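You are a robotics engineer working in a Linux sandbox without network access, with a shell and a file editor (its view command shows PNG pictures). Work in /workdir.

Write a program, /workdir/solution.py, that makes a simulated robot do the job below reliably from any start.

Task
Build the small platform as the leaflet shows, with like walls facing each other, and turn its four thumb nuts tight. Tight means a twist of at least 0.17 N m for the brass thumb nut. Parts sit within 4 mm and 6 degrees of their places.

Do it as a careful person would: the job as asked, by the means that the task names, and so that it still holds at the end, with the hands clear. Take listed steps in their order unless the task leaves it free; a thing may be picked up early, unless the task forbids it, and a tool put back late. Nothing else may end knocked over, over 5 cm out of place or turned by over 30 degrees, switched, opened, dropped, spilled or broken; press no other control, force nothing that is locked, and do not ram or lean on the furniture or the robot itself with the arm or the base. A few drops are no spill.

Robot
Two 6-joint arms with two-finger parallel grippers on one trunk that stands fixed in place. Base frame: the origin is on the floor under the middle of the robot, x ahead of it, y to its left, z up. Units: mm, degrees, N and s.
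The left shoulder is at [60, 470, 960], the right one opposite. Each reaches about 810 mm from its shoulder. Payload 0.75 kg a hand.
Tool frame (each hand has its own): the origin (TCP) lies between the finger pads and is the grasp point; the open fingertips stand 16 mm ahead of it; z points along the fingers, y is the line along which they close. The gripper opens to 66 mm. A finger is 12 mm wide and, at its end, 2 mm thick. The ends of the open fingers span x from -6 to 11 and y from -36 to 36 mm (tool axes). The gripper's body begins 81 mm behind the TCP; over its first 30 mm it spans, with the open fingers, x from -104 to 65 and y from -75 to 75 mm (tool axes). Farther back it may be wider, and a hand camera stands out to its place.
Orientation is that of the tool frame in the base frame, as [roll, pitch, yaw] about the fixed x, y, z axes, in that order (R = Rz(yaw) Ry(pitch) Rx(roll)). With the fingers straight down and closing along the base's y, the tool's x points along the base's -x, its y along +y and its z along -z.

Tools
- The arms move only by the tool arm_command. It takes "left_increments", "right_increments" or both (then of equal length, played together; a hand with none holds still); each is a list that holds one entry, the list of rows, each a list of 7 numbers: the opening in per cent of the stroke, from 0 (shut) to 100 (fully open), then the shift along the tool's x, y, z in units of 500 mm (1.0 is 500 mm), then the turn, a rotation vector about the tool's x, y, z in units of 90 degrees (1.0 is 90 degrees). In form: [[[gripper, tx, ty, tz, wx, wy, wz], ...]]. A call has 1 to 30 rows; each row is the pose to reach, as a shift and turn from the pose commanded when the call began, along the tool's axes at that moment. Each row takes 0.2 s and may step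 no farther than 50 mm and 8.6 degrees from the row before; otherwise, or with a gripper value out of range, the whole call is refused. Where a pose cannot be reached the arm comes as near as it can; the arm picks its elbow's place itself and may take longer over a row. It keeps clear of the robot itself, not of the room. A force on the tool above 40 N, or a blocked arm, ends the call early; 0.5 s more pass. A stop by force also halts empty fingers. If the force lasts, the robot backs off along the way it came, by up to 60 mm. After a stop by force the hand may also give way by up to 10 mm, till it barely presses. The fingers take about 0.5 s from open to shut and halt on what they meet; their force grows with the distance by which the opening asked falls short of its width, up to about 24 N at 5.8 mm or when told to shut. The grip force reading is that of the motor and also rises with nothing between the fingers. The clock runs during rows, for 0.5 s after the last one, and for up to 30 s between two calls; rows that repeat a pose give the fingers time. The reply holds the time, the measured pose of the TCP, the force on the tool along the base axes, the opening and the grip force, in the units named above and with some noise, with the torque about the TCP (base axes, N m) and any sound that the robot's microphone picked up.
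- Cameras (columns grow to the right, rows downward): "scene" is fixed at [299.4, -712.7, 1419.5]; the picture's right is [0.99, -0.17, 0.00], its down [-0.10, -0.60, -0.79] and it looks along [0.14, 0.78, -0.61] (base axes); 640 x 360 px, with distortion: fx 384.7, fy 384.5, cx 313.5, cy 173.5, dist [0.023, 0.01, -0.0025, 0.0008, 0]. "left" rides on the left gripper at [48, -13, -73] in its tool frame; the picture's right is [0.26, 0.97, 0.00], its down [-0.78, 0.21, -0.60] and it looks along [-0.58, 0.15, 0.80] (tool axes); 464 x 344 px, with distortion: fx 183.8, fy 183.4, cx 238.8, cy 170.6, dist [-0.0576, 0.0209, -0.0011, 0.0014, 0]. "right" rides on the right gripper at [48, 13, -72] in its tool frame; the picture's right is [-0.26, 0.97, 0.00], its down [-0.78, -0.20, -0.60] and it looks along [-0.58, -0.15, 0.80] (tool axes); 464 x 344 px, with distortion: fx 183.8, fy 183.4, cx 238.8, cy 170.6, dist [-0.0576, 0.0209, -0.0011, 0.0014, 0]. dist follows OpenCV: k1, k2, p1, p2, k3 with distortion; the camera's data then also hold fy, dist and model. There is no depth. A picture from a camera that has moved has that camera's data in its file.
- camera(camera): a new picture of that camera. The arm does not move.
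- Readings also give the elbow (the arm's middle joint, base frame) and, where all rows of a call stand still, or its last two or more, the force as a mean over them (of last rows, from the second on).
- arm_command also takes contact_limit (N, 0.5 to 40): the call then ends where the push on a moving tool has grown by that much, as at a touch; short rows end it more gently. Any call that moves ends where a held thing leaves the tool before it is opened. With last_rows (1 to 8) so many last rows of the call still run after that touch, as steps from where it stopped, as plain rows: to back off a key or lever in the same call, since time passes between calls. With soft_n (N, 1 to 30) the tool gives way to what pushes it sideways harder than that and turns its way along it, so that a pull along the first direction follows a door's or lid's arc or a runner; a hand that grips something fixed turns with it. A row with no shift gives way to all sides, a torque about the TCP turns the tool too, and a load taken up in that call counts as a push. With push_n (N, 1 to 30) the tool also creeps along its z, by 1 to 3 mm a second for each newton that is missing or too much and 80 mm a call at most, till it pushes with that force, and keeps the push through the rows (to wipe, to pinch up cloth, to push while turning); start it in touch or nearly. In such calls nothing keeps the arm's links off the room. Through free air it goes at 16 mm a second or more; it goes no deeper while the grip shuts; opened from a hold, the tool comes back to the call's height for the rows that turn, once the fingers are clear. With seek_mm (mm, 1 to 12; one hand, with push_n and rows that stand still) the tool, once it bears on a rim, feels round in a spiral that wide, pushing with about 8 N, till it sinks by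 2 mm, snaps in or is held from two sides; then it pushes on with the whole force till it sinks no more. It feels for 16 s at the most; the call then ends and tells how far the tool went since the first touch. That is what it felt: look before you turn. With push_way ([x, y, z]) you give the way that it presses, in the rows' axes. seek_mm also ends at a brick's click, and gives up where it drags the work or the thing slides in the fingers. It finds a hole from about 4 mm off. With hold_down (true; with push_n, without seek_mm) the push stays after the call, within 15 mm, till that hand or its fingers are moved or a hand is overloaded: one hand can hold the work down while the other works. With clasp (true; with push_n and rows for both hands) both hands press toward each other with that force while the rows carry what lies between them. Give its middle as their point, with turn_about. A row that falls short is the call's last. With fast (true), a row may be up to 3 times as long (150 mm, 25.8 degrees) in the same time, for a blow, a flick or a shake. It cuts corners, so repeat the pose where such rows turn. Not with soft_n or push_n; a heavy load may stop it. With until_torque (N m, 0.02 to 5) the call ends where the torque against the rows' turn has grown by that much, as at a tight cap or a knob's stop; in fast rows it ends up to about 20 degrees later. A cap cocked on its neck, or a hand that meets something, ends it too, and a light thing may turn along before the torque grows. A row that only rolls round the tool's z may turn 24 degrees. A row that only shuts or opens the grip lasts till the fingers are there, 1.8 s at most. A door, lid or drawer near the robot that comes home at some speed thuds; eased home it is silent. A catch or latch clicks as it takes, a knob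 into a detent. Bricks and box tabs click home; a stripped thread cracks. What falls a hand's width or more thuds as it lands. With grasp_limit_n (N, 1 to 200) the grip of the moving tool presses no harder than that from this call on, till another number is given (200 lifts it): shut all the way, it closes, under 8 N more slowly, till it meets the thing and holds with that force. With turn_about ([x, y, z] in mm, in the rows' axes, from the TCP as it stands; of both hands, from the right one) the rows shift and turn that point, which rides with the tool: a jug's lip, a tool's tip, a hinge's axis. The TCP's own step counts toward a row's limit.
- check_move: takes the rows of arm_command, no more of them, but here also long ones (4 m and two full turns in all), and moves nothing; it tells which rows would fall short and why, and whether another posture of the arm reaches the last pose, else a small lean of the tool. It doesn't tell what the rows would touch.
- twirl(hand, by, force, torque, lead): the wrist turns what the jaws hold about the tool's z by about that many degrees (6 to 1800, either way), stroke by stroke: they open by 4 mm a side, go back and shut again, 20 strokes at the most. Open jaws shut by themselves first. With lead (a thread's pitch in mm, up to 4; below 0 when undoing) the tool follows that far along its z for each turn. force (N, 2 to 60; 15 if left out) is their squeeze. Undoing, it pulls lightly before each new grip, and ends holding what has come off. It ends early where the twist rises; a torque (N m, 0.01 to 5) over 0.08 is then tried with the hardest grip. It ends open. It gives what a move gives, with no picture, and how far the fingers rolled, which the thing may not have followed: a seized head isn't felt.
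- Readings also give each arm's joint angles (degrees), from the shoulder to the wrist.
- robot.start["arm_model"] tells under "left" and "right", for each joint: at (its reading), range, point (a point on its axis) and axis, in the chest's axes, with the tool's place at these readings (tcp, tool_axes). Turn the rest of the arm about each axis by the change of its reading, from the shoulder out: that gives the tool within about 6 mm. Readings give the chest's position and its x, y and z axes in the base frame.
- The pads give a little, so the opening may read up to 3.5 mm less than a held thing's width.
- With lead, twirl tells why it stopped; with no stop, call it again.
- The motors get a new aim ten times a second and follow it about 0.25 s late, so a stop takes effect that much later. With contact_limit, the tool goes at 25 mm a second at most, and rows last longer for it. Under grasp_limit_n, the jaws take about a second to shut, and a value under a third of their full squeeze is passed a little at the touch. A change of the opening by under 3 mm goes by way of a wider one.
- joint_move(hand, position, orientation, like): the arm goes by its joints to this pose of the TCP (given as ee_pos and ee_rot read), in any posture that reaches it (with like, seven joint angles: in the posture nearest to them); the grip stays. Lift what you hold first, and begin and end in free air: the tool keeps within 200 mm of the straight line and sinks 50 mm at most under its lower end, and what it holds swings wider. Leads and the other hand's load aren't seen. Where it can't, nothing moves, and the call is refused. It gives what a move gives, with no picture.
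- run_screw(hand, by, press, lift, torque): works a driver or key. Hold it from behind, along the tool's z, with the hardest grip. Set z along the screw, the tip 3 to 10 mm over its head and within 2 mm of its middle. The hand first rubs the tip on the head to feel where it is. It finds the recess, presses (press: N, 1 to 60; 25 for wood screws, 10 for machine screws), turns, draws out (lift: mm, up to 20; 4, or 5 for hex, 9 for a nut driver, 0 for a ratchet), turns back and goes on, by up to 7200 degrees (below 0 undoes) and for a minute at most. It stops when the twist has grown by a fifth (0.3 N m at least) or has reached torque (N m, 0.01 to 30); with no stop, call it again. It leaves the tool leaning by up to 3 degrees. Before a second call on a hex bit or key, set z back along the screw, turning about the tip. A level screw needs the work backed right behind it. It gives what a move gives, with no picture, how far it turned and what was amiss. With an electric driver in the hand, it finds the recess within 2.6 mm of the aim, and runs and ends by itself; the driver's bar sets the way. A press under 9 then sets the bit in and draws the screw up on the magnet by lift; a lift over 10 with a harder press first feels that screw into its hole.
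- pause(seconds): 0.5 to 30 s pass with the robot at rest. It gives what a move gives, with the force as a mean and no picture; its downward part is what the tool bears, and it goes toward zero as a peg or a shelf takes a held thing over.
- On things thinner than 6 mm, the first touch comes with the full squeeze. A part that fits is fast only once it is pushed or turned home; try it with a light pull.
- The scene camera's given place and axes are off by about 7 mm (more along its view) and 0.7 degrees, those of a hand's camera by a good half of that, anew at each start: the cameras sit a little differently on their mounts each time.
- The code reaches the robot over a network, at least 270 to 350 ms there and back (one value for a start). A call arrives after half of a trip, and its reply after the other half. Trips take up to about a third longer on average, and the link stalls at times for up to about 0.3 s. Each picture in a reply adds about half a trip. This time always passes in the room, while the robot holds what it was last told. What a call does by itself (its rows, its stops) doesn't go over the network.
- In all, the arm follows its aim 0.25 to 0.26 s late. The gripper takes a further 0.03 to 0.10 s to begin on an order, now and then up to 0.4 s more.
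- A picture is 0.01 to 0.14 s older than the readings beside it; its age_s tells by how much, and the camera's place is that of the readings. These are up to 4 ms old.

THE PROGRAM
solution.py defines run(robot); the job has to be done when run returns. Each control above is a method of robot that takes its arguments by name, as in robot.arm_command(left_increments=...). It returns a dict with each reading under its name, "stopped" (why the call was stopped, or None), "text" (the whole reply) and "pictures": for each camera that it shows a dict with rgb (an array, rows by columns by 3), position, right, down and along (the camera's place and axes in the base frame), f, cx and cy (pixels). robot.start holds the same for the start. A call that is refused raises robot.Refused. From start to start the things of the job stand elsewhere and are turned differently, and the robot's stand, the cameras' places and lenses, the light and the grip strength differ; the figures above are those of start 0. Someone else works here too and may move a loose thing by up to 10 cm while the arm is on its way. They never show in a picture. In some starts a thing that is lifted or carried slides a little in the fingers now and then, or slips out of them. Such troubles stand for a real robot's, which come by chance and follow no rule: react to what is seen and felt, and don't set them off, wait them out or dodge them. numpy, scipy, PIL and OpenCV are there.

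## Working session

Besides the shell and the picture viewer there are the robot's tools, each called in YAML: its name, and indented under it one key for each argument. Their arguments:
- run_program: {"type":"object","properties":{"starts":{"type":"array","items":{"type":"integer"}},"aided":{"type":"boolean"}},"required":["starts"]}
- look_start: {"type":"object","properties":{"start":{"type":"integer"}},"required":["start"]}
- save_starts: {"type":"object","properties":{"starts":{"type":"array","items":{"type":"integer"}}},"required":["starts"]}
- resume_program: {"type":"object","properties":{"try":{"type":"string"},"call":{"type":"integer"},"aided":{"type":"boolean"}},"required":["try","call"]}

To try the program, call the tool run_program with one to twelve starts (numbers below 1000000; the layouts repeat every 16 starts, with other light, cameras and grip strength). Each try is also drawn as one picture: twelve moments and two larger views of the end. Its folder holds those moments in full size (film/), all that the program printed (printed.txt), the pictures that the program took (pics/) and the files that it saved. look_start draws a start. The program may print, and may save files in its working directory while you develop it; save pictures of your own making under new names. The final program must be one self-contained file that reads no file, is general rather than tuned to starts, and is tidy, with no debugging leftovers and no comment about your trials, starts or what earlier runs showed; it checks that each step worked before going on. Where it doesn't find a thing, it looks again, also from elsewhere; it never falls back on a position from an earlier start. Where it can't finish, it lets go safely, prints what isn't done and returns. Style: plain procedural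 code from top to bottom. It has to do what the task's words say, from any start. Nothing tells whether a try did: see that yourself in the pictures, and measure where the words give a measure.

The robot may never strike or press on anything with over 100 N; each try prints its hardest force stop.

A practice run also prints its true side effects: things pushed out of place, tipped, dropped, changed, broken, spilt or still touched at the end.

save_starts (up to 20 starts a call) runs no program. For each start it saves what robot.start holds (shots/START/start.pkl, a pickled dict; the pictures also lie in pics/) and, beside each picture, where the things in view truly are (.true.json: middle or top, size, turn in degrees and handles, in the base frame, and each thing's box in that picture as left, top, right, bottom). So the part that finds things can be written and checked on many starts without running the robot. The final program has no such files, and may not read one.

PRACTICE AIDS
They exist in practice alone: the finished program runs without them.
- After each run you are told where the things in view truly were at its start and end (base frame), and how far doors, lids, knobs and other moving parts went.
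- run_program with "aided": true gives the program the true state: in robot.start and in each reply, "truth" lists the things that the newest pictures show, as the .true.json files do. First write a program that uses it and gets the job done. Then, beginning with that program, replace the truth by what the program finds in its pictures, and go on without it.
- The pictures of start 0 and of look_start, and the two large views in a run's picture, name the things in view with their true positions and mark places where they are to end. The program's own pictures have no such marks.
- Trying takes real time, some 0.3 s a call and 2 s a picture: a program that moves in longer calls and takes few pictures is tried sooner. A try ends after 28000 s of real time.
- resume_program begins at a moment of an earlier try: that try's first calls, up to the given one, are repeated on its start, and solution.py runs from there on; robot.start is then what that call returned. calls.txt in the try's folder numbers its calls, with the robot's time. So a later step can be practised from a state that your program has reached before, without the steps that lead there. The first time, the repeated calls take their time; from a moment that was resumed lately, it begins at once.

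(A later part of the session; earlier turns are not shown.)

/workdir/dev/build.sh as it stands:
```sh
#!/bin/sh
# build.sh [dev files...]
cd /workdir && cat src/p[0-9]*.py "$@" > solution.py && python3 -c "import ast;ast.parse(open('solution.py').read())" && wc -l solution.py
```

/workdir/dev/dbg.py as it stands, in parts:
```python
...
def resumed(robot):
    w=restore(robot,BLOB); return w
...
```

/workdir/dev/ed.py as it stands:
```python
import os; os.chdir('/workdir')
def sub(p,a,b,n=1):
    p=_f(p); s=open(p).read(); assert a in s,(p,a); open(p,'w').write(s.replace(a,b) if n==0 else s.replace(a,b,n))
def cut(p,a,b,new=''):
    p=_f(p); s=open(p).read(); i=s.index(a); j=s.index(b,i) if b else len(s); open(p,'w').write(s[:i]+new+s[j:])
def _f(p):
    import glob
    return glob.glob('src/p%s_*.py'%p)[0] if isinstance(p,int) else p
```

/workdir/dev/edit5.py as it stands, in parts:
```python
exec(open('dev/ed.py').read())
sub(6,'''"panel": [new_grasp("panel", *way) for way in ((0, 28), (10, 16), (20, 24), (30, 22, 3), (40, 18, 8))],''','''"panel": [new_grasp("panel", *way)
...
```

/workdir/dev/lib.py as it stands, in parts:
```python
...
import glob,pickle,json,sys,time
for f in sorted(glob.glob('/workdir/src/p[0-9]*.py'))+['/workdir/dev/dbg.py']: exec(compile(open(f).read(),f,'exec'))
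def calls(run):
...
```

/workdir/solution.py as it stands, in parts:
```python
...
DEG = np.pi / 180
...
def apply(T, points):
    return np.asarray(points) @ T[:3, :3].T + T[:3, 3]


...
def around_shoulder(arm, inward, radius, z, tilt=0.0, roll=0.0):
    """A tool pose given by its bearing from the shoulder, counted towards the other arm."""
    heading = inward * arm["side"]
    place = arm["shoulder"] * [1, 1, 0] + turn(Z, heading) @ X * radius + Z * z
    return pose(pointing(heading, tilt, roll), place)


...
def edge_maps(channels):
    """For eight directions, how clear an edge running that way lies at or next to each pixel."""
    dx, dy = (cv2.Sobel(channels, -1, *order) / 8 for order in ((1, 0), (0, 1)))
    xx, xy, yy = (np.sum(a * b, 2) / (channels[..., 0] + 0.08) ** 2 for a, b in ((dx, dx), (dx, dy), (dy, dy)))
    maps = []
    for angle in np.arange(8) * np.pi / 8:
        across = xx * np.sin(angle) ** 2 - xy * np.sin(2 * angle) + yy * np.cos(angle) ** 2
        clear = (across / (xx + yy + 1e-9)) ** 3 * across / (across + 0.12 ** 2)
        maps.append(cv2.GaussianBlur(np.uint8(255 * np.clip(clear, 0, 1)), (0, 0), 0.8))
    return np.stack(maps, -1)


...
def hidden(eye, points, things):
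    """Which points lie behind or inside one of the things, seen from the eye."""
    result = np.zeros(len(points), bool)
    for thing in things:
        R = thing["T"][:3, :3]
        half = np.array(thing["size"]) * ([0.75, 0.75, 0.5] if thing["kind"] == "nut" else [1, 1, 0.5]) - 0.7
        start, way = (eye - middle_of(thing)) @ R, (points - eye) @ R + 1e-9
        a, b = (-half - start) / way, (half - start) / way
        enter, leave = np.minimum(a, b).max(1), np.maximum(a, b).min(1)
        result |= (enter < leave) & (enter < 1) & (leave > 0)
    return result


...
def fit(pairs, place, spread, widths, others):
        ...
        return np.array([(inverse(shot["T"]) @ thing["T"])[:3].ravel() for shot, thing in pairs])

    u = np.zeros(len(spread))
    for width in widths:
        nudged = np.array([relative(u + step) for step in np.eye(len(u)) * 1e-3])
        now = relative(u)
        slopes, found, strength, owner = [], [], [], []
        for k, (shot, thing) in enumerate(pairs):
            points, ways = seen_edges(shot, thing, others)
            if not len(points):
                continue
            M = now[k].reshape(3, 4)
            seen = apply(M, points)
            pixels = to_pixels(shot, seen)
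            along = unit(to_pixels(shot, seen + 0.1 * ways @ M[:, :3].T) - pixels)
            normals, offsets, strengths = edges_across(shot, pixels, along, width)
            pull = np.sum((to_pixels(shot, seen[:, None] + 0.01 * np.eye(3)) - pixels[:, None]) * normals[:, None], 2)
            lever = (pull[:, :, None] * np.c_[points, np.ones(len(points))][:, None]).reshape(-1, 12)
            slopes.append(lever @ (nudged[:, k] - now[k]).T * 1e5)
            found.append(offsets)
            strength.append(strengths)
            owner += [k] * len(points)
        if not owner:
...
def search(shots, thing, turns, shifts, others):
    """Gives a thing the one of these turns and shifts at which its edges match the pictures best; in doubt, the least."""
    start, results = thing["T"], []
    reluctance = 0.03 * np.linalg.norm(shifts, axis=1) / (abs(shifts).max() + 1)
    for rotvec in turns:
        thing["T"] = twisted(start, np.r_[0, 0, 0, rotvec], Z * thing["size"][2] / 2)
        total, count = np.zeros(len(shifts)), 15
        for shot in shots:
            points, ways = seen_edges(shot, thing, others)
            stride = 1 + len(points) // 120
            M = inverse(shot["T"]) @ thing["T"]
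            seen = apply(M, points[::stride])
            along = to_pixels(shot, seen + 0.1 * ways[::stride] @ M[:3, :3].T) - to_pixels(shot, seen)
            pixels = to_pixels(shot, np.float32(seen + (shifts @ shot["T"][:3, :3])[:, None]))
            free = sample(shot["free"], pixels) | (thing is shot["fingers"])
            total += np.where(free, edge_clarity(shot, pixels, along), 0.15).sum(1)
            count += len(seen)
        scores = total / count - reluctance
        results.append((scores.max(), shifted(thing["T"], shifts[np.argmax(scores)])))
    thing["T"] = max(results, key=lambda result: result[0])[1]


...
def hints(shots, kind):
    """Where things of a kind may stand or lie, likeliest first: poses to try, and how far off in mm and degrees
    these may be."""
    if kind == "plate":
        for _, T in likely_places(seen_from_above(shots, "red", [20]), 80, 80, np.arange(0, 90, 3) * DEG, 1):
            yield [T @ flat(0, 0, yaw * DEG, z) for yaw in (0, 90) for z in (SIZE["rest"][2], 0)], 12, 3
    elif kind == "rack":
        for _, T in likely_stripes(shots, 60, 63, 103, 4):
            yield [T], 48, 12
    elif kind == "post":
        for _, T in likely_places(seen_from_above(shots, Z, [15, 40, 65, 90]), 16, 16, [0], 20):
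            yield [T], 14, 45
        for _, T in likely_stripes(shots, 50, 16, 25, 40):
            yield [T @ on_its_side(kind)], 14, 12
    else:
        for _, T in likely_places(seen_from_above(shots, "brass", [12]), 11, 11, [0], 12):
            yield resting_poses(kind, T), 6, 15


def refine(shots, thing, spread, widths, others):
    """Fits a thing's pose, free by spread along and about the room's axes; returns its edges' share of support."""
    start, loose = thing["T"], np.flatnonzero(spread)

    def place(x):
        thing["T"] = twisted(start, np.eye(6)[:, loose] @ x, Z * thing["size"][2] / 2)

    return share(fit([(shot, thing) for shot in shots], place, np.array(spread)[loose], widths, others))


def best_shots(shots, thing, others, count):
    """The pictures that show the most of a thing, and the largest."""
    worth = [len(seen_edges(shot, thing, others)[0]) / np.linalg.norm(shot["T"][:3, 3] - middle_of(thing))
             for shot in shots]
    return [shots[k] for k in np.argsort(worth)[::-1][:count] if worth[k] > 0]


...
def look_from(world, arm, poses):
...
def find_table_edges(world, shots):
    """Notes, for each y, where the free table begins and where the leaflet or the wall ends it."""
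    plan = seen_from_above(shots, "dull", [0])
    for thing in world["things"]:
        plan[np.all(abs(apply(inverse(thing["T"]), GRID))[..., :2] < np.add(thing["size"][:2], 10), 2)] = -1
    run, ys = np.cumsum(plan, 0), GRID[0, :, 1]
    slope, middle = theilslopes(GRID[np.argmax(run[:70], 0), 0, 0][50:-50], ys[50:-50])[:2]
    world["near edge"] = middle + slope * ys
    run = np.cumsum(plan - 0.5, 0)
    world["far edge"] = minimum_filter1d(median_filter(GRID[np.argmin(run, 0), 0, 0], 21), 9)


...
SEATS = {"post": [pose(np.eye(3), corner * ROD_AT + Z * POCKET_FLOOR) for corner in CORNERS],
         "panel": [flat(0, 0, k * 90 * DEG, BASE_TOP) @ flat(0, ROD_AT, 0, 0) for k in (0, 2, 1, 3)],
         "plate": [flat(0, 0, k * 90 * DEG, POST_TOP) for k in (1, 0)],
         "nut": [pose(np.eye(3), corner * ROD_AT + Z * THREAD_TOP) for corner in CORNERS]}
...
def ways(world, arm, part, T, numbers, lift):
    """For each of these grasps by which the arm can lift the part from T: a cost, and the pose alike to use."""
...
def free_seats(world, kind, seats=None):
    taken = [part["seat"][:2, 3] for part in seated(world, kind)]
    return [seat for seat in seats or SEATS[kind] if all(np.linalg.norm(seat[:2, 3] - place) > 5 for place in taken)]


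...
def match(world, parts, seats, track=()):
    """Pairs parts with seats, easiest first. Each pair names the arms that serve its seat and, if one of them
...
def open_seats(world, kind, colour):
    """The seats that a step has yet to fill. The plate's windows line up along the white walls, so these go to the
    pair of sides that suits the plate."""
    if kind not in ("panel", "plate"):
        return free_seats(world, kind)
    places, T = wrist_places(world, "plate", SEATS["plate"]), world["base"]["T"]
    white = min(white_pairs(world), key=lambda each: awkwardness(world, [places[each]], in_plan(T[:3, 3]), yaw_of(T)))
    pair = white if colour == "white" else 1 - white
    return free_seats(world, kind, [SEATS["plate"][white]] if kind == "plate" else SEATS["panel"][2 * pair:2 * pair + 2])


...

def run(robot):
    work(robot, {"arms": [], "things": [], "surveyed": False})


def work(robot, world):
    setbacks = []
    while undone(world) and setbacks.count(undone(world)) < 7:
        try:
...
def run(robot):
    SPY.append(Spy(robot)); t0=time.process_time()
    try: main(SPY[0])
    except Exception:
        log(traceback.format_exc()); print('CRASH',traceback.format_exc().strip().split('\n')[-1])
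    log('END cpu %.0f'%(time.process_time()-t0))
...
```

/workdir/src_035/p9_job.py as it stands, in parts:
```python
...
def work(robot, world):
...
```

View /workdir/v/j2.png

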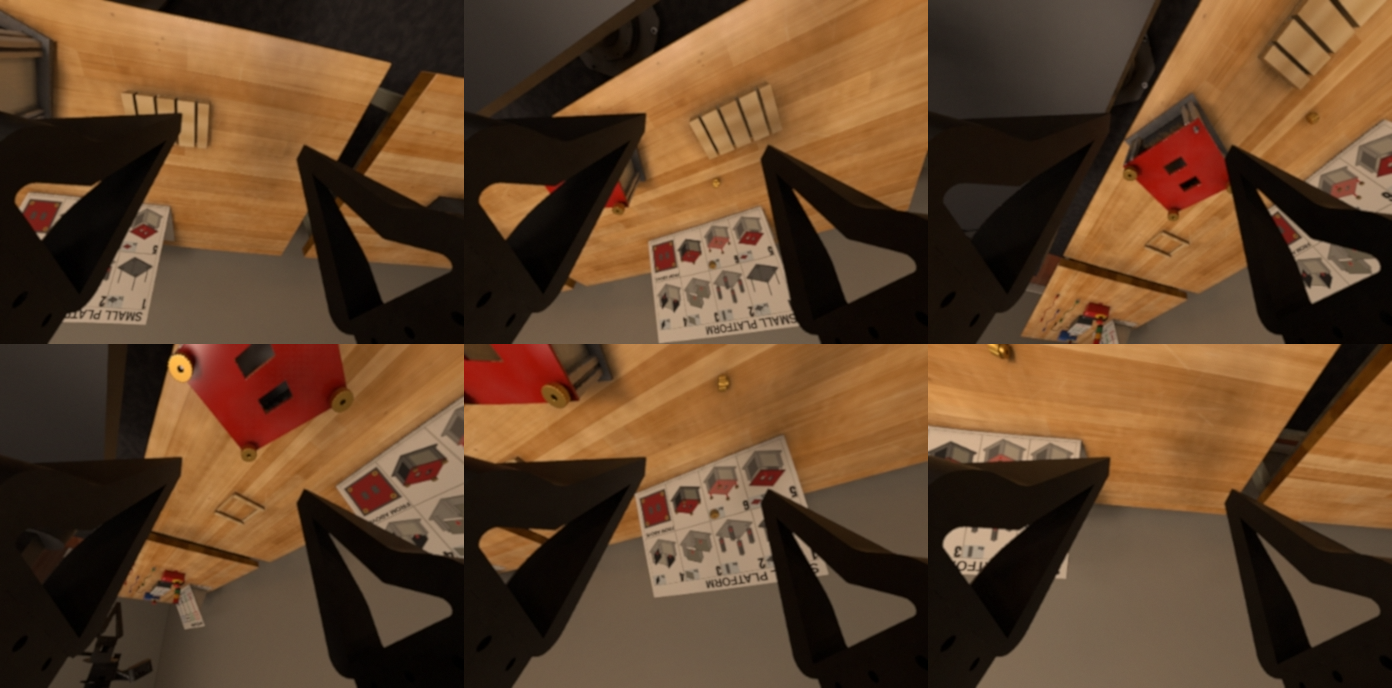

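```bash
cd /workdir; cat dev/resume.sh; ls runs/035_start90/ck_07*; cat > dev/x30.py <<'E'
def main(robot):
    world=resumed(robot); robot.n=718; work(robot, world)
E
dev/resume.sh runs/035_start90/ck_0718_go.pkl dev/x30.py
```

```text
#!/bin/sh
# resume.sh checkpoint files...
cd /workdir && ck=$1 && shift && python3 -c "
import zlib,base64,sys
print('import zlib,base64\nBLOB=zlib.decompress(base64.b64decode(%r))'%base64.b64encode(zlib.compress(open('$ck','rb').read())))" > dev/blob.py && dev/build.sh dev/dbg.py dev/blob.py "$@"
runs/035_start90/ck_0718_go.pkl
runs/035_start90/ck_0752_go.pkl
runs/035_start90/ck_0786_go.pkl
2288 solution.py
```

resume_program:
  try: "035_start90"
  call: 718
  aided: true

```text
start 90: the program ran to its end; ended at 2548 s after 615 calls; force stops 0; side effects: none; picture: runs/036_start90/film.png
truly, at the start (base frame, mm): platform base middle [471.0, 108.0, 805.0], turned -89.0 degrees; slotted post middle [313.0, -75.0, 790.0], turned 133.0 degrees; slotted post middle [451.0, -62.0, 790.0], turned 59.0 degrees; slotted post middle [629.0, 73.0, 790.0], turned 163.0 degrees; slotted post middle [400.0, -112.0, 790.0], turned -129.0 degrees; white wall panel middle [412.0, 441.0, 795.0], turned 1.0 degrees; black wall panel middle [413.0, 401.0, 795.0], turned 1.0 degrees; black wall panel middle [415.0, 321.0, 795.0], turned 1.0 degrees; white wall panel middle [414.0, 361.0, 795.0], turned 1.0 degrees; top plate middle [536.0, -292.0, 759.0], turned -95.0 degrees; brass thumb nut middle [309.0, 187.0, 748.0], turned 164.0 degrees; brass thumb nut middle [578.0, 281.0, 748.0], turned 46.0 degrees; brass thumb nut middle [559.0, -25.0, 748.0], turned -108.0 degrees; brass thumb nut middle [333.0, -184.0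, 748.0], turned 119.0 degrees; panel rack middle [413.0, 381.0, 755.0], turned -89.0 degrees
truly, at the end (base frame, mm): platform base middle [343.0, 69.0, 805.0], turned -119.0 degrees; slotted post middle [317.0, 161.0, 800.0], turned 151.0 degrees; slotted post middle [251.0, 43.0, 800.0], turned 61.0 degrees; slotted post middle [435.0, 95.0, 800.0], turned 62.0 degrees; slotted post middle [370.0, -23.0, 800.0], turned -119.0 degrees; white wall panel middle [376.0, 129.0, 801.0], turned -29.0 degrees; black wall panel middle [402.0, 35.0, 801.0], turned -119.0 degrees; black wall panel middle [284.0, 102.0, 801.0], turned -119.0 degrees; white wall panel middle [310.0, 9.0, 801.0], turned -29.0 degrees; top plate middle [344.0, 69.0, 853.0], turned -29.0 degrees; brass thumb nut middle [435.0, 96.0, 864.0], turned 140.0 degrees; brass thumb nut middle [316.0, 161.0, 864.0], turned -161.0 degrees; brass thumb nut middle [370.0, -23.0, 864.0], turned -109.0 degrees; panel rack middle [413.0, 381.0, 755.0], turned -89.0 degrees; plate rest middle [536.0, -292.0, 748.0], turned -95.0 degrees
Setback: no nut is to be had for the next step.
Done. Twist on the nuts, N m: 0.25, 0.25, 0.30, 0.25
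```

```bash
cd /workdir; cat > dev/final.py <<'E'
import re,glob,ast,os
os.chdir('/workdir')
src=''.join(open(f).read().strip('\n')+'\n\n\n' for f in sorted(glob.glob('src/p[0-9]*.py')))
out=[l for l in src.split('\n') if not re.match(r'^\s*((for|if) .*: )?(log|snap|checkpoint|trace)\b',l)]
s='\n'.join(out).rstrip('\n')+'\n'
a='''def run(robot):
    work(robot, {"arms": [], "things": [], "surveyed": False})


def work(robot, world):
    setbacks = []
'''
assert a in s
s=s.replace(a,'''def run(robot):
    world, setbacks = {"arms": [], "things": [], "surveyed": False}, []
''')
open('solution.py','w').write(s)
tree=ast.parse(s)
names=[n.id for n in ast.walk(tree) if isinstance(n,ast.Name) and isinstance(n.ctx,ast.Load)]
defs=[n.name for n in tree.body if isinstance(n,(ast.FunctionDef,ast.ClassDef))]+[t.id for n in tree.body if isinstance(n,ast.Assign) for x in n.targets for t in ast.walk(x) if isinstance(t,ast.Name)]+[(x.asname or x.name) for n in tree.body if isinstance(n,(ast.Import,ast.ImportFrom)) for x in n.names]
print('unused globals',[d for d in defs if d not in names])
import builtins
for f in tree.body:
    if isinstance(f,ast.FunctionDef):
        st={n.id for n in ast.walk(f) if isinstance(n,ast.Name) and isinstance(n.ctx,ast.Store)}|{a.arg for a in ast.walk(f) if isinstance(a,ast.arg)}|{n.name for n in ast.walk(f) if isinstance(n,ast.FunctionDef) and n is not f}
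        ld={n.id for n in ast.walk(f) if isinstance(n,ast.Name) and isinstance(n.ctx,ast.Load)}
        if st-ld-{'_'}: print('unused in',f.name,st-ld-{'_'})
        und=ld-st-set(defs)-set(dir(builtins))
        if und: print('UNDEFINED in',f.name,und)
        if st&set(defs): print('shadows in',f.name,st&set(defs))
for k,l in enumerate(s.split('\n')):
    if len(l)>120: print(k+1,len(l),l)
print(len(s.split('\n')),'lines')
E
python3 dev/final.py; python3 -m pyflakes solution.py 2>&1 | head -3; python3 -m pycodestyle --max-line-length=120 solution.py 2>&1 | head
```

```text
unused globals []
UNDEFINED in order {'refusal'}
shadows in edge_maps {'order'}
shadows in hidden {'enter'}
shadows in fit {'pull', 'ways'}
shadows in search {'ways'}
shadows in refine {'loose'}
shadows in find_table_edges {'run'}
UNDEFINED in run {'trouble'}
356 123     return np.hstack([apply(T, edges[:, :3]), (edges[:, 3:12].reshape(-1, 3) @ T[:3, :3].T).reshape(-1, 9), edges[:, 12:]])
406 122     + [straight_edge([x, y, 95], [x, y, 75], X * np.sign(x), Y * np.sign(y), 4) for x in (60, -60) for y in (2.5, -2.5)]))
643 122     """Gives a thing the one of these turns and shifts at which its edges match the pictures best; in doubt, the least."""
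1052 121     return look_from(world, arm, [around_shoulder(arm, bearing * DEG, radius, 1060, tilt * DEG, roll * DEG * arm["side"])
1686 121             found += [(number, cost + 30, T) for number, (cost, T) in ways(world, arm, part, lying, numbers, 25).items()]
2024 121     return free_seats(world, kind, [SEATS["plate"][white]] if kind == "plate" else SEATS["panel"][2 * pair:2 * pair + 2])
2101 122         results.append((refine(best_shots(shots, panel, others, 8), panel, spread, (3, 2, 1.2, 0.8), others), panel["T"]))
2170 lines
python3.13: No module named pyflakes
python3.13: No module named pycodestyle
```

```bash
cd /workdir; python3 - <<'E'
exec(open('dev/ed.py').read())
sub(3,'cv2.Sobel(channels, -1, *order) / 8 for order in','cv2.Sobel(channels, -1, *axis) / 8 for axis in')
sub(3,'''        enter, leave = np.minimum(a, b).max(1), np.maximum(a, b).min(1)
        result |= (enter < leave) & (enter < 1) & (leave > 0)''','''        enters, leaves = np.minimum(a, b).max(1), np.maximum(a, b).min(1)
        result |= (enters < leaves) & (enters < 1) & (leaves > 0)''')
sub(3,'points, ways = seen_edges','points, directions = seen_edges',0)
sub(3,'0.1 * ways @','0.1 * directions @'); sub(3,'0.1 * ways[::stride]','0.1 * directions[::stride]')
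sub(4,'start, loose = thing["T"]','start, free = thing["T"]'); sub(4,'[:, loose]','[:, free]'); sub(4,'[loose]','[free]')
sub(5,'run, ys = np.cumsum(plan, 0)','dullness, ys = np.cumsum(plan, 0)'); sub(5,'np.argmax(run[:70], 0)','np.argmax(dullness[:70], 0)')
sub(5,'    run = np.cumsum(plan - 0.5, 0)','    dullness = np.cumsum(plan - 0.5, 0)'); sub(5,'np.argmin(run, 0)','np.argmin(dullness, 0)')
sub(3,'''    return np.hstack([apply(T, edges[:, :3]), (edges[:, 3:12].reshape(-1, 3) @ T[:3, :3].T).reshape(-1, 9), edges[:, 12:]])''',
'''    directions = edges[:, 3:12].reshape(-1, 3) @ T[:3, :3].T
    return np.hstack([apply(T, edges[:, :3]), directions.reshape(-1, 9), edges[:, 12:]])''')
sub(3,'''X * np.sign(x), Y * np.sign(y), 4) for x in (60, -60) for y in (2.5, -2.5)]))''','''X * np.sign(x), Y * np.sign(y), 4)
       for x in (60, -60) for y in (2.5, -2.5)]))''')
sub(3,'''"""Gives a thing the one of these turns and shifts at which its edges match the pictures best; in doubt, the least."""''','''"""Gives a thing the turn and shift at which its edges match the pictures best; in doubt, the least."""''')
sub(5,'''    return look_from(world, arm, [around_shoulder(arm, bearing * DEG, radius, 1060, tilt * DEG, roll * DEG * arm["side"])
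                                  for bearing, radius, tilt, roll in views])''','''    poses = [around_shoulder(arm, bearing * DEG, radius, 1060, tilt * DEG, roll * DEG * arm["side"])
             for bearing, radius, tilt, roll in views]
    return look_from(world, arm, poses)''')
sub(8,'''            found += [(number, cost + 30, T) for number, (cost, T) in ways(world, arm, part, lying, numbers, 25).items()]''','''            found += [(number, cost + 30, T)
                      for number, (cost, T) in ways(world, arm, part, lying, numbers, 25).items()]''')
sub(9,'''    pair = white if colour == "white" else 1 - white
    return free_seats(world, kind, [SEATS["plate"][white]] if kind == "plate" else SEATS["panel"][2 * pair:2 * pair + 2])''','''    if kind == "plate":
        return free_seats(world, kind, [SEATS["plate"][white]])
    pair = white if colour == "white" else 1 - white
    return free_seats(world, kind, SEATS["panel"][2 * pair:2 * pair + 2])''')
sub(9,'''        results.append((refine(best_shots(shots, panel, others, 8), panel, spread, (3, 2, 1.2, 0.8), others), panel["T"]))''','''        support = refine(best_shots(shots, panel, others, 8), panel, spread, (3, 2, 1.2, 0.8), others)
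        results.append((support, panel["T"]))''')
E
python3 dev/final.py; cp solution.py final_a.py; cp -r src src_037; grep -n -i -E "print|open\(|trial|start [0-9]|debug" solution.py
```

```text
unused globals ['run']
UNDEFINED in order {'refusal'}
shadows in fit {'pull'}
UNDEFINED in run {'trouble'}
2177 lines
2169:            print(f"Setback: {trouble}.")
2174:        print("Not done:", ", ".join(f"{what}: {count}" for what, count in undone(world).items()))
2176:        print("Done. Twist on the nuts, N m:", ", ".join(f"{nut['twist']:.2f}" for nut in seated(world, "nut")))
```

run_program:
  starts: [101,102,103,104,105,106,107,108,109,110,111,112]

```text
start 101: the program ran to its end; ended at 2486 s after 1242 calls; force stops 0; side effects: none; picture: runs/037_start101/film.png
truly, at the start (base frame, mm): platform base middle [554.0, 116.0, 805.0], turned 102.0 degrees; slotted post middle [380.0, -201.0, 790.0], turned -172.0 degrees; slotted post middle [395.0, -142.0, 790.0], turned -93.0 degrees; slotted post middle [315.0, -161.0, 790.0], turned -97.0 degrees; slotted post middle [299.0, 102.0, 790.0], turned 28.0 degrees; white wall panel middle [490.0, 402.0, 795.0], turned -13.0 degrees; black wall panel middle [481.0, 363.0, 795.0], turned -13.0 degrees; black wall panel middle [463.0, 285.0, 795.0], turned -13.0 degrees; white wall panel middle [472.0, 324.0, 795.0], turned -13.0 degrees; top plate middle [395.0, -335.0, 759.0], turned -107.0 degrees; brass thumb nut middle [370.0, 221.0, 748.0], turned -25.0 degrees; brass thumb nut middle [359.0, 380.0, 748.0], turned -175.0 degrees; brass thumb nut middle [502.0, -35.0, 748.0], turned -69.0 degrees; brass thumb nut middle [417.0, -91.0, 748.0], turned -3.0 degrees; panel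 rack middle [477.0, 344.0, 755.0], turned -103.0 degrees; plate rest middle [395.0, -335.0, 748.0], turned -107.0 degrees
truly, at the end (base frame, mm): platform base middle [346.0, 27.0, 805.0], turned 72.0 degrees; slotted post middle [260.0, -16.0, 800.0], turned 162.0 degrees; slotted post middle [302.0, 112.0, 800.0], turned -108.0 degrees; slotted post middle [389.0, -57.0, 800.0], turned -107.0 degrees; slotted post middle [431.0, 70.0, 800.0], turned 72.0 degrees; white wall panel middle [367.0, 91.0, 801.0], turned -18.0 degrees; black wall panel middle [281.0, 47.0, 801.0], turned -108.0 degrees; black wall panel middle [411.0, 6.0, 801.0], turned -108.0 degrees; white wall panel middle [325.0, -37.0, 801.0], turned -18.0 degrees; top plate middle [346.0, 27.0, 853.0], turned -18.0 degrees; brass thumb nut middle [431.0, 71.0, 864.0], turned -26.0 degrees; brass thumb nut middle [302.0, 112.0, 864.0], turned 140.0 degrees; brass thumb nut middle [261.0, -16.0, 864.0], turned -66.0 degrees; brass thumb nut middle [389.0, -58.0, 864.0], turned 119.0 degrees; plate rest middle [395.0, -335.0, 748.0], turned -107.0 degrees; panel rack middle [477.0, 344.0, 755.0], turned -103.0 degrees
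Setback: the nut is not in the fingers.
Setback: the panel is not in the fingers.
Setback: the nut is not in the fingers.
Done. Twist on the nuts, N m: 0.30, 0.29, 0.31, 0.28

start 102: the program ran to its end; ended at 2223 s after 1184 calls; force stops 0; side effects: none; picture: runs/037_start102/film.png
truly, at the start (base frame, mm): platform base middle [496.0, 74.0, 805.0], turned -93.0 degrees; slotted post middle [583.0, -118.0, 790.0], turned -43.0 degrees; slotted post middle [463.0, -148.0, 790.0], turned -101.0 degrees; slotted post middle [457.0, 272.0, 790.0], turned 50.0 degrees; slotted post middle [318.0, -38.0, 790.0], turned -111.0 degrees; white wall panel middle [587.0, 365.0, 795.0], turned -4.0 degrees; black wall panel middle [584.0, 326.0, 795.0], turned -4.0 degrees; black wall panel middle [579.0, 246.0, 795.0], turned -4.0 degrees; white wall panel middle [582.0, 286.0, 795.0], turned -4.0 degrees; top plate middle [468.0, -317.0, 759.0], turned -66.0 degrees; brass thumb nut middle [471.0, 375.0, 748.0], turned -131.0 degrees; brass thumb nut middle [401.0, 473.0, 748.0], turned -140.0 degrees; brass thumb nut middle [315.0, 18.0, 748.0], turned -22.0 degrees; brass thumb nut middle [638.0, -31.0, 748.0], turned -75.0 degrees; panel rack middle [583.0, 306.0, 755.0], turned -94.0 degrees
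truly, at the end (base frame, mm): platform base middle [377.0, 10.0, 805.0], turned -100.0 degrees; slotted post middle [323.0, 89.0, 800.0], turned -9.0 degrees; slotted post middle [299.0, -44.0, 800.0], turned -101.0 degrees; slotted post middle [456.0, 65.0, 800.0], turned 81.0 degrees; slotted post middle [432.0, -68.0, 800.0], turned -98.0 degrees; white wall panel middle [365.0, -57.0, 801.0], turned -10.0 degrees; white wall panel middle [389.0, 77.0, 801.0], turned -10.0 degrees; top plate middle [378.0, 11.0, 853.0], turned -10.0 degrees; brass thumb nut middle [322.0, 89.0, 864.0], turned -173.0 degrees; brass thumb nut middle [455.0, 65.0, 864.0], turned -176.0 degrees; brass thumb nut middle [299.0, -44.0, 864.0], turned -91.0 degrees; brass thumb nut middle [432.0, -68.0, 864.0], turned 43.0 degrees; plate rest middle [468.0, -317.0, 748.0], turned -66.0 degrees; panel rack middle [583.0, 306.0, 755.0], turned -94.0 degrees
Setback: the nut is not in the fingers.
Done. Twist on the nuts, N m: 0.34, 0.31, 0.31, 0.32

start 103: the program ran to its end; ended at 1905 s after 1001 calls; force stops 0; side effects: none; picture: runs/037_start103/film.png
truly, at the start (base frame, mm): platform base middle [504.0, 149.0, 805.0], turned 8.0 degrees; slotted post middle [347.0, -40.0, 790.0], turned -85.0 degrees; slotted post middle [302.0, 120.0, 790.0], turned -119.0 degrees; slotted post middle [595.0, 15.0, 790.0], turned -21.0 degrees; slotted post middle [354.0, 232.0, 790.0], turned 131.0 degrees; white wall panel middle [525.0, 441.0, 795.0], turned -12.0 degrees; black wall panel middle [516.0, 402.0, 795.0], turned -12.0 degrees; black wall panel middle [499.0, 324.0, 795.0], turned -12.0 degrees; white wall panel middle [508.0, 363.0, 795.0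], turned -12.0 degrees; top plate middle [401.0, -218.0, 759.0], turned -80.0 degrees; brass thumb nut middle [409.0, 314.0, 748.0], turned 96.0 degrees; brass thumb nut middle [321.0, 71.0, 748.0], turned -24.0 degrees; brass thumb nut middle [232.0, -92.0, 748.0], turned 99.0 degrees; brass thumb nut middle [280.0, -43.0, 748.0], turned 30.0 degrees; plate rest middle [401.0, -218.0, 748.0], turned -80.0 degrees; panel rack middle [512.0, 382.0, 755.0], turned -102.0 degrees
truly, at the end (base frame, mm): platform base middle [318.0, 117.0, 805.0], turned -7.0 degrees; slotted post middle [242.0, 58.0, 800.0], turned -97.0 degrees; slotted post middle [393.0, 175.0, 800.0], turned -97.0 degrees; slotted post middle [376.0, 41.0, 800.0], turned -5.0 degrees; slotted post middle [259.0, 192.0, 800.0], turned 174.0 degrees; white wall panel middle [309.0, 49.0, 801.0], turned -7.0 degrees; black wall panel middle [251.0, 123.0, 801.0], turned -97.0 degrees; black wall panel middle [385.0, 107.0, 801.0], turned -98.0 degrees; white wall panel middle [327.0, 183.0, 801.0], turned -7.0 degrees; top plate middle [318.0, 117.0, 853.0], turned -8.0 degrees; brass thumb nut middle [259.0, 192.0, 864.0], turned 81.0 degrees; brass thumb nut middle [242.0, 58.0, 864.0], turned -38.0 degrees; brass thumb nut middle [376.0, 41.0, 864.0], turned -127.0 degrees; brass thumb nut middle [393.0, 175.0, 864.0], turned 124.0 degrees; panel rack middle [512.0, 382.0, 755.0], turned -102.0 degrees; plate rest middle [401.0, -218.0, 748.0], turned -80.0 degrees
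Done. Twist on the nuts, N m: 0.32, 0.32, 0.35, 0.33

start 104: the program ran to its end; ended at 2259 s after 1248 calls; force stops 0; side effects: none; picture: runs/037_start104/film.png
truly, at the start (base frame, mm): platform base middle [570.0, -15.0, 805.0], turned 3.0 degrees; slotted post middle [506.0, -198.0, 790.0], turned 72.0 degrees; slotted post middle [344.0, -258.0, 790.0], turned -20.0 degrees; slotted post middle [696.0, -222.0, 790.0], turned 45.0 degrees; slotted post middle [591.0, -178.0, 790.0], turned 117.0 degrees; white wall panel middle [469.0, 297.0, 795.0], turned 8.0 degrees; black wall panel middle [474.0, 257.0, 795.0], turned 8.0 degrees; black wall panel middle [485.0, 178.0, 795.0], turned 8.0 degrees; white wall panel middle [480.0, 218.0, 795.0], turned 8.0 degrees; top plate middle [396.0, -474.0, 759.0], turned -71.0 degrees; brass thumb nut middle [653.0, 240.0, 748.0], turned -78.0 degrees; brass thumb nut middle [381.0, 217.0, 748.0], turned -50.0 degrees; brass thumb nut middle [373.0, -165.0, 748.0], turned -18.0 degrees; brass thumb nut middle [447.0, -160.0, 748.0], turned -29.0 degrees; panel rack middle [477.0, 238.0, 755.0], turned -82.0 degrees; plate rest middle [396.0, -474.0, 748.0], turned -71.0 degrees
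truly, at the end (base frame, mm): platform base middle [368.0, 6.0, 805.0], turned -99.0 degrees; slotted post middle [291.0, -50.0, 800.0], turned 81.0 degrees; slotted post middle [446.0, 63.0, 800.0], turned 82.0 degrees; slotted post middle [312.0, 83.0, 800.0], turned 81.0 degrees; slotted post middle [425.0, -71.0, 800.0], turned 171.0 degrees; white wall panel middle [379.0, 73.0, 801.0], turned -9.0 degrees; white wall panel middle [358.0, -61.0, 801.0], turned -9.0 degrees; top plate middle [369.0, 6.0, 853.0], turned -9.0 degrees; brass thumb nut middle [445.0, 63.0, 864.0], turned -81.0 degrees; brass thumb nut middle [312.0, 84.0, 864.0], turned -137.0 degrees; brass thumb nut middle [291.0, -50.0, 864.0], turned -23.0 degrees; brass thumb nut middle [424.0, -71.0, 864.0], turned 36.0 degrees; plate rest middle [396.0, -474.0, 748.0], turned -71.0 degrees; panel rack middle [477.0, 238.0, 755.0], turned -82.0 degrees
Done. Twist on the nuts, N m: 0.22, 0.24, 0.24, 0.22

start 105: the program ran to its end; ended at 1931 s after 1067 calls; force stops 0; side effects: none; picture: runs/037_start105/film.png
truly, at the start (base frame, mm): platform base middle [386.0, 65.0, 805.0], turned 106.0 degrees; slotted post middle [557.0, -198.0, 790.0], turned 131.0 degrees; slotted post middle [519.0, -91.0, 790.0], turned -142.0 degrees; slotted post middle [434.0, -76.0, 790.0], turned 82.0 degrees; slotted post middle [405.0, -122.0, 790.0], turned 176.0 degrees; white wall panel middle [414.0, 397.0, 795.0], turned -18.0 degrees; black wall panel middle [402.0, 358.0, 795.0], turned -18.0 degrees; black wall panel middle [377.0, 282.0, 795.0], turned -18.0 degrees; white wall panel middle [390.0, 320.0, 795.0], turned -18.0 degrees; top plate middle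 [345.0, -339.0, 759.0], turned -81.0 degrees; brass thumb nut middle [271.0, 208.0, 748.0], turned -91.0 degrees; brass thumb nut middle [526.0, 212.0, 748.0], turned 154.0 degrees; brass thumb nut middle [480.0, -177.0, 748.0], turned 92.0 degrees; brass thumb nut middle [327.0, -146.0, 748.0], turned -57.0 degrees; plate rest middle [345.0, -339.0, 748.0], turned -81.0 degrees; panel rack middle [396.0, 339.0, 755.0], turned -108.0 degrees
truly, at the end (base frame, mm): platform base middle [302.0, 62.0, 805.0], turned 151.0 degrees; slotted post middle [277.0, 154.0, 800.0], turned 151.0 degrees; slotted post middle [394.0, 87.0, 800.0], turned -119.0 degrees; slotted post middle [210.0, 36.0, 800.0], turned -30.0 degrees; slotted post middle [328.0, -31.0, 800.0], turned 149.0 degrees; white wall panel middle [336.0, 120.0, 801.0], turned -30.0 degrees; black wall panel middle [362.0, 27.0, 801.0], turned -120.0 degrees; black wall panel middle [245.0, 95.0, 801.0], turned -120.0 degrees; white wall panel middle [269.0, 2.0, 801.0], turned -29.0 degrees; top plate middle [303.0, 62.0, 853.0], turned -30.0 degrees; brass thumb nut middle [394.0, 87.0, 864.0], turned -115.0 degrees; brass thumb nut middle [277.0, 154.0, 864.0], turned 141.0 degrees; brass thumb nut middle [328.0, -30.0, 864.0], turned 147.0 degrees; brass thumb nut middle [210.0, 36.0, 864.0], turned -69.0 degrees; plate rest middle [345.0, -339.0, 748.0], turned -81.0 degrees; panel rack middle [396.0, 339.0, 755.0], turned -108.0 degrees
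Done. Twist on the nuts, N m: 0.29, 0.24, 0.24, 0.23

start 106: the program ran to its end; ended at 2116 s after 1153 calls; force stops 0; side effects: none; picture: runs/037_start106/film.png
truly, at the start (base frame, mm): platform base middle [471.0, 108.0, 805.0], turned -89.0 degrees; slotted post middle [313.0, -75.0, 790.0], turned 133.0 degrees; slotted post middle [451.0, -62.0, 790.0], turned 59.0 degrees; slotted post middle [629.0, 73.0, 790.0], turned 163.0 degrees; slotted post middle [400.0, -112.0, 790.0], turned -129.0 degrees; white wall panel middle [412.0, 441.0, 795.0], turned 1.0 degrees; black wall panel middle [413.0, 401.0, 795.0], turned 1.0 degrees; black wall panel middle [415.0, 321.0, 795.0], turned 1.0 degrees; white wall panel middle [414.0, 361.0, 795.0], turned 1.0 degrees; top plate middle [536.0, -292.0, 759.0], turned -95.0 degrees; brass thumb nut middle [309.0, 187.0, 748.0], turned 164.0 degrees; brass thumb nut middle [578.0, 281.0, 748.0], turned 46.0 degrees; brass thumb nut middle [559.0, -25.0, 748.0], turned -108.0 degrees; brass thumb nut middle [333.0, -184.0, 748.0], turned 119.0 degrees; panel rack middle [413.0, 381.0, 755.0], turned -89.0 degrees
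truly, at the end (base frame, mm): platform base middle [328.0, 73.0, 805.0], turned -105.0 degrees; slotted post middle [280.0, 155.0, 800.0], turned 76.0 degrees; slotted post middle [376.0, -9.0, 800.0], turned 76.0 degrees; slotted post middle [410.0, 122.0, 800.0], turned 75.0 degrees; slotted post middle [245.0, 25.0, 800.0], turned -105.0 degrees; white wall panel middle [312.0, 7.0, 801.0], turned -15.0 degrees; black wall panel middle [263.0, 90.0, 801.0], turned -105.0 degrees; white wall panel middle [346.0, 138.0, 801.0], turned -15.0 degrees; top plate middle [327.0, 73.0, 853.0], turned -15.0 degrees; brass thumb nut middle [280.0, 155.0, 864.0], turned 16.0 degrees; brass thumb nut middle [410.0, 121.0, 864.0], turned -28.0 degrees; brass thumb nut middle [376.0, -9.0, 864.0], turned -169.0 degrees; brass thumb nut middle [246.0, 25.0, 864.0], turned 136.0 degrees; panel rack middle [413.0, 381.0, 755.0], turned -89.0 degrees; plate rest middle [536.0, -292.0, 748.0], turned -95.0 degrees
Done. Twist on the nuts, N m: 0.23, 0.24, 0.27, 0.23

start 107: the program ran to its end; ended at 2452 s after 1294 calls; force stops 0; side effects: none; picture: runs/037_start107/film.png
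truly, at the start (base frame, mm): platform base middle [365.0, 150.0, 805.0], turned -3.0 degrees; slotted post middle [426.0, -137.0, 790.0], turned 134.0 degrees; slotted post middle [511.0, 40.0, 790.0], turned -24.0 degrees; slotted post middle [613.0, 123.0, 790.0], turned -83.0 degrees; slotted post middle [390.0, -74.0, 790.0], turned 32.0 degrees; white wall panel middle [516.0, 406.0, 795.0], turned -3.0 degrees; black wall panel middle [514.0, 367.0, 795.0], turned -3.0 degrees; black wall panel middle [510.0, 287.0, 795.0], turned -3.0 degrees; white wall panel middle [512.0, 327.0, 795.0], turned -3.0 degrees; top plate middle [401.0, -318.0, 759.0], turned -109.0 degrees; brass thumb nut middle [288.0, 468.0, 748.0], turned 168.0 degrees; brass thumb nut middle [513.0, 520.0, 748.0], turned 52.0 degrees; brass thumb nut middle [317.0, 3.0, 748.0], turned -10.0 degrees; brass thumb nut middle [368.0, 7.0, 748.0], turned -114.0 degrees; panel rack middle [513.0, 347.0, 755.0], turned -93.0 degrees; plate rest middle [401.0, -318.0, 748.0], turned -109.0 degrees
truly, at the end (base frame, mm): platform base middle [361.0, 158.0, 805.0], turned -3.0 degrees; slotted post middle [297.0, 228.0, 800.0], turned -93.0 degrees; slotted post middle [425.0, 87.0, 800.0], turned 178.0 degrees; slotted post middle [431.0, 222.0, 800.0], turned 87.0 degrees; white wall panel middle [357.0, 91.0, 801.0], turned -3.0 degrees; white wall panel middle [364.0, 225.0, 801.0], turned -3.0 degrees; top plate middle [362.0, 158.0, 853.0], turned 177.0 degrees; brass thumb nut middle [431.0, 222.0, 864.0], turned 160.0 degrees; brass thumb nut middle [296.0, 228.0, 864.0], turned -131.0 degrees; brass thumb nut middle [425.0, 87.0, 864.0], turned -75.0 degrees; brass thumb nut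 middle [290.0, 94.0, 864.0], turned 77.0 degrees; plate rest middle [401.0, -318.0, 748.0], turned -109.0 degrees; panel rack middle [513.0, 347.0, 755.0], turned -93.0 degrees
Setback: the left arm was stopped: stopped in row 14 (left hand): the held thing left the tool; the commanded pose is now the measured one.
Setback: the nut is not in the fingers.
Setback: the left arm was stopped: stopped in row 9 (left hand): the held thing left the tool; the commanded pose is now the measured one.
Done. Twist on the nuts, N m: 0.21, 0.24, 0.22, 0.25

start 108: the program ran to its end; ended at 2102 s after 1127 calls; force stops 0; side effects: none; picture: runs/037_start108/film.png
truly, at the start (base frame, mm): platform base middle [490.0, 90.0, 805.0], turned -88.0 degrees; slotted post middle [513.0, -73.0, 790.0], turned -133.0 degrees; slotted post middle [385.0, -63.0, 790.0], turned 176.0 degrees; slotted post middle [365.0, 251.0, 790.0], turned -143.0 degrees; slotted post middle [677.0, -118.0, 790.0], turned 0.0 degrees; white wall panel middle [549.0, 390.0, 795.0], turned 16.0 degrees; black wall panel middle [560.0, 352.0, 795.0], turned 16.0 degrees; black wall panel middle [582.0, 275.0, 795.0], turned 16.0 degrees; white wall panel middle [571.0, 314.0, 795.0], turned 16.0 degrees; top plate middle [496.0, -273.0, 759.0], turned -118.0 degrees; brass thumb nut middle [454.0, 281.0, 748.0], turned 102.0 degrees; brass thumb nut middle [496.0, 505.0, 748.0], turned -111.0 degrees; brass thumb nut middle [452.0, -129.0, 748.0], turned -141.0 degrees; brass thumb nut middle [643.0, 47.0, 748.0], turned 114.0 degrees; panel rack middle [565.0, 333.0, 755.0], turned -74.0 degrees; plate rest middle [496.0, -273.0, 748.0], turned -118.0 degrees
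truly, at the end (base frame, mm): platform base middle [381.0, 23.0, 805.0], turned -107.0 degrees; slotted post middle [425.0, -61.0, 800.0], turned -107.0 degrees; slotted post middle [296.0, -21.0, 800.0], turned 162.0 degrees; slotted post middle [465.0, 67.0, 800.0], turned -107.0 degrees; slotted post middle [336.0, 108.0, 800.0], turned 73.0 degrees; white wall panel middle [361.0, -41.0, 801.0], turned -18.0 degrees; white wall panel middle [401.0, 87.0, 801.0], turned -17.0 degrees; top plate middle [382.0, 24.0, 853.0], turned -18.0 degrees; brass thumb nut middle [465.0, 68.0, 864.0], turned 33.0 degrees; brass thumb nut middle [296.0, -21.0, 864.0], turned 122.0 degrees; brass thumb nut middle [425.0, -61.0, 864.0], turned -117.0 degrees; brass thumb nut middle [336.0, 108.0, 864.0], turned -23.0 degrees; plate rest middle [496.0, -273.0, 748.0], turned -118.0 degrees; panel rack middle [565.0, 333.0, 755.0], turned -74.0 degrees
Done. Twist on the nuts, N m: 0.34, 0.32, 0.30, 0.37

start 109: the program ran to its end; ended at 2031 s after 1056 calls; force stops 0; side effects: none; picture: runs/037_start109/film.png
truly, at the start (base frame, mm): platform base middle [505.0, -6.0, 805.0], turned 180.0 degrees; slotted post middle [480.0, -211.0, 790.0], turned -89.0 degrees; slotted post middle [678.0, 56.0, 790.0], turned -178.0 degrees; slotted post middle [565.0, -148.0, 790.0], turned 55.0 degrees; slotted post middle [319.0, -222.0, 790.0], turned -122.0 degrees; white wall panel middle [571.0, 257.0, 795.0], turned 30.0 degrees; black wall panel middle [591.0, 222.0, 795.0], turned 30.0 degrees; black wall panel middle [631.0, 153.0, 795.0], turned 30.0 degrees; white wall panel middle [611.0, 187.0, 795.0], turned 30.0 degrees; top plate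 middle [486.0, -386.0, 759.0], turned -71.0 degrees; brass thumb nut middle [383.0, 162.0, 748.0], turned -166.0 degrees; brass thumb nut middle [351.0, 371.0, 748.0], turned 72.0 degrees; brass thumb nut middle [525.0, -197.0, 748.0], turned 177.0 degrees; brass thumb nut middle [600.0, -210.0, 748.0], turned 98.0 degrees; plate rest middle [486.0, -386.0, 748.0], turned -71.0 degrees
truly, at the end (base frame, mm): platform base middle [373.0, 12.0, 805.0], turned 173.0 degrees; slotted post middle [432.0, -63.0, 800.0], turned -8.0 degrees; slotted post middle [449.0, 71.0, 800.0], turned 83.0 degrees; slotted post middle [315.0, 88.0, 800.0], turned 84.0 degrees; slotted post middle [297.0, -46.0, 800.0], turned -98.0 degrees; white wall panel middle [381.0, 79.0, 801.0], turned -7.0 degrees; black wall panel middle [307.0, 20.0, 801.0], turned -97.0 degrees; white wall panel middle [364.0, -55.0, 801.0], turned -7.0 degrees; top plate middle [374.0, 12.0, 853.0], turned -7.0 degrees; brass thumb nut middle [448.0, 71.0, 864.0], turned -145.0 degrees; brass thumb nut middle [314.0, 88.0, 864.0], turned -46.0 degrees; brass thumb nut middle [297.0, -46.0, 864.0], turned -145.0 degrees; brass thumb nut middle [431.0, -63.0, 864.0], turned 133.0 degrees; plate rest middle [486.0, -386.0, 748.0], turned -71.0 degrees
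Done. Twist on the nuts, N m: 0.30, 0.31, 0.25, 0.29

start 110: the program ran to its end; ended at 2232 s after 1200 calls; force stops 0; side effects: none; picture: runs/037_start110/film.png
truly, at the start (base frame, mm): platform base middle [476.0, 174.0, 805.0], turned -96.0 degrees; slotted post middle [273.0, -132.0, 790.0], turned -12.0 degrees; slotted post middle [563.0, -37.0, 790.0], turned 25.0 degrees; slotted post middle [493.0, 36.0, 790.0], turned -60.0 degrees; slotted post middle [396.0, -18.0, 790.0], turned -120.0 degrees; white wall panel middle [418.0, 490.0, 795.0], turned 35.0 degrees; black wall panel middle [441.0, 457.0, 795.0], turned 35.0 degrees; black wall panel middle [487.0, 392.0, 795.0], turned 35.0 degrees; white wall panel middle [464.0, 425.0, 795.0], turned 35.0 degrees; top plate middle [489.0, -278.0, 759.0], turned -96.0 degrees; brass thumb nut middle [643.0, 417.0, 748.0], turned 73.0 degrees; brass thumb nut middle [329.0, 357.0, 748.0], turned -130.0 degrees; brass thumb nut middle [329.0, -140.0, 748.0], turned -152.0 degrees; brass thumb nut middle [432.0, -146.0, 748.0], turned -107.0 degrees; panel rack middle [452.0, 441.0, 755.0], turned -55.0 degrees; leaflet middle [724.0, 116.0, 873.0], turned -85.0 degrees
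truly, at the end (base frame, mm): platform base middle [329.0, 36.0, 805.0], turned -93.0 degrees; slotted post middle [393.0, -35.0, 800.0], turned -3.0 degrees; slotted post middle [265.0, 107.0, 800.0], turned 87.0 degrees; slotted post middle [400.0, 100.0, 800.0], turned -93.0 degrees; slotted post middle [259.0, -28.0, 800.0], turned -93.0 degrees; white wall panel middle [325.0, -31.0, 801.0], turned -3.0 degrees; black wall panel middle [397.0, 32.0, 801.0], turned -93.0 degrees; black wall panel middle [262.0, 39.0, 801.0], turned -93.0 degrees; white wall panel middle [333.0, 103.0, 801.0], turned -3.0 degrees; top plate middle [330.0, 36.0, 853.0], turned -3.0 degrees; brass thumb nut middle [400.0, 100.0, 864.0], turned 44.0 degrees; brass thumb nut middle [265.0, 107.0, 864.0], turned 128.0 degrees; brass thumb nut middle [258.0, -28.0, 864.0], turned -114.0 degrees; brass thumb nut middle [393.0, -34.0, 864.0], turned -51.0 degrees; panel rack middle [452.0, 441.0, 755.0], turned -55.0 degrees; plate rest middle [489.0, -278.0, 748.0], turned -96.0 degrees
Setback: the nut is not where it was.
Done. Twist on the nuts, N m: 0.33, 0.35, 0.33, 0.36

start 111: the program ran to its end; ended at 2024 s after 1108 calls; force stops 0; side effects: none; picture: runs/037_start111/film.png
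truly, at the start (base frame, mm): platform base middle [459.0, 79.0, 805.0], turned -11.0 degrees; slotted post middle [631.0, 7.0, 790.0], turned -123.0 degrees; slotted post middle [704.0, -320.0, 790.0], turned -110.0 degrees; slotted post middle [562.0, -61.0, 790.0], turned 78.0 degrees; slotted post middle [523.0, -125.0, 790.0], turned 127.0 degrees; white wall panel middle [582.0, 381.0, 795.0], turned -11.0 degrees; black wall panel middle [574.0, 342.0, 795.0], turned -11.0 degrees; black wall panel middle [558.0, 263.0, 795.0], turned -11.0 degrees; white wall panel middle [566.0, 303.0, 795.0], turned -11.0 degrees; top plate middle [479.0, -335.0, 759.0], turned -70.0 degrees; brass thumb nut middle [330.0, 287.0, 748.0], turned 162.0 degrees; brass thumb nut middle [392.0, 378.0, 748.0], turned 131.0 degrees; brass thumb nut middle [523.0, -178.0, 748.0], turned 73.0 degrees; brass thumb nut middle [407.0, -137.0, 748.0], turned -45.0 degrees; panel rack middle [570.0, 322.0, 755.0], turned -101.0 degrees; leaflet middle [784.0, 115.0, 873.0], turned -91.0 degrees
truly, at the end (base frame, mm): platform base middle [378.0, 12.0, 805.0], turned -6.0 degrees; slotted post middle [452.0, 71.0, 800.0], turned 175.0 degrees; slotted post middle [319.0, 86.0, 800.0], turned -7.0 degrees; slotted post middle [437.0, -63.0, 800.0], turned 85.0 degrees; slotted post middle [303.0, -48.0, 800.0], turned 173.0 degrees; white wall panel middle [371.0, -56.0, 801.0], turned -6.0 degrees; white wall panel middle [386.0, 79.0, 801.0], turned -6.0 degrees; top plate middle [378.0, 12.0, 853.0], turned -7.0 degrees; brass thumb nut middle [452.0, 72.0, 864.0], turned 154.0 degrees; brass thumb nut middle [318.0, 87.0, 864.0], turned 41.0 degrees; brass thumb nut middle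 [303.0, -47.0, 864.0], turned 104.0 degrees; brass thumb nut middle [437.0, -63.0, 864.0], turned -40.0 degrees; plate rest middle [479.0, -335.0, 748.0], turned -70.0 degrees; panel rack middle [570.0, 322.0, 755.0], turned -101.0 degrees
Done. Twist on the nuts, N m: 0.27, 0.33, 0.35, 0.35

start 112: the program ran to its end; ended at 1775 s after 677 calls; force stops 0; side effects: none; picture: runs/037_start112/film.png
truly, at the start (base frame, mm): platform base middle [629.0, 114.0, 805.0], turned 162.0 degrees; slotted post middle [703.0, -185.0, 790.0], turned 110.0 degrees; slotted post middle [462.0, -140.0, 790.0], turned 53.0 degrees; slotted post middle [384.0, -180.0, 790.0], turned 93.0 degrees; slotted post middle [464.0, -2.0, 790.0], turned -15.0 degrees; white wall panel middle [534.0, 441.0, 795.0], turned 1.0 degrees; black wall panel middle [535.0, 401.0, 795.0], turned 1.0 degrees; black wall panel middle [536.0, 321.0, 795.0], turned 1.0 degrees; white wall panel middle [536.0, 361.0, 795.0], turned 1.0 degrees; top plate middle [570.0, -277.0, 759.0], turned -88.0 degrees; brass thumb nut middle [445.0, 96.0, 748.0], turned 90.0 degrees; brass thumb nut middle [451.0, 163.0, 748.0], turned -175.0 degrees; brass thumb nut middle [540.0, -81.0, 748.0], turned 131.0 degrees; brass thumb nut middle [557.0, -146.0, 748.0], turned 67.0 degrees; panel rack middle [535.0, 381.0, 755.0], turned -89.0 degrees
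truly, at the end (base frame, mm): platform base middle [410.0, 31.0, 805.0], turned -176.0 degrees; slotted post middle [339.0, 94.0, 800.0], turned -177.0 degrees; slotted post middle [482.0, -32.0, 800.0], turned 5.0 degrees; slotted post middle [347.0, -41.0, 800.0], turned -177.0 degrees; slotted post middle [473.0, 103.0, 800.0], turned -86.0 degrees; white wall panel middle [415.0, -37.0, 801.0], turned 4.0 degrees; black wall panel middle [478.0, 35.0, 801.0], turned -86.0 degrees; black wall panel middle [343.0, 28.0, 801.0], turned -86.0 degrees; white wall panel middle [406.0, 99.0, 801.0], turned 4.0 degrees; top plate middle [424.0, 12.0, 865.0], turned -4.0 degrees; brass thumb nut middle [393.0, 380.0, 748.0], turned 124.0 degrees; brass thumb nut middle [414.0, 499.0, 748.0], turned -140.0 degrees; brass thumb nut middle [413.0, -401.0, 748.0], turned 60.0 degrees; brass thumb nut middle [557.0, -146.0, 748.0], turned 67.0 degrees; panel rack middle [535.0, 381.0, 755.0], turned -89.0 degrees
Setback: the right arm was stopped: stopped in row 21 (right hand): the held thing left the tool; the commanded pose is now the measured one.
Setback: the base is not to be seen.
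Setback: the base is not to be seen.
Setback: the base is not to be seen.
Setback: the base is not to be seen.
Setback: the base is not to be seen.
Setback: the base is not to be seen.
Not done: plates to set: 1, nuts to set: 4, nuts to tighten: 4
```

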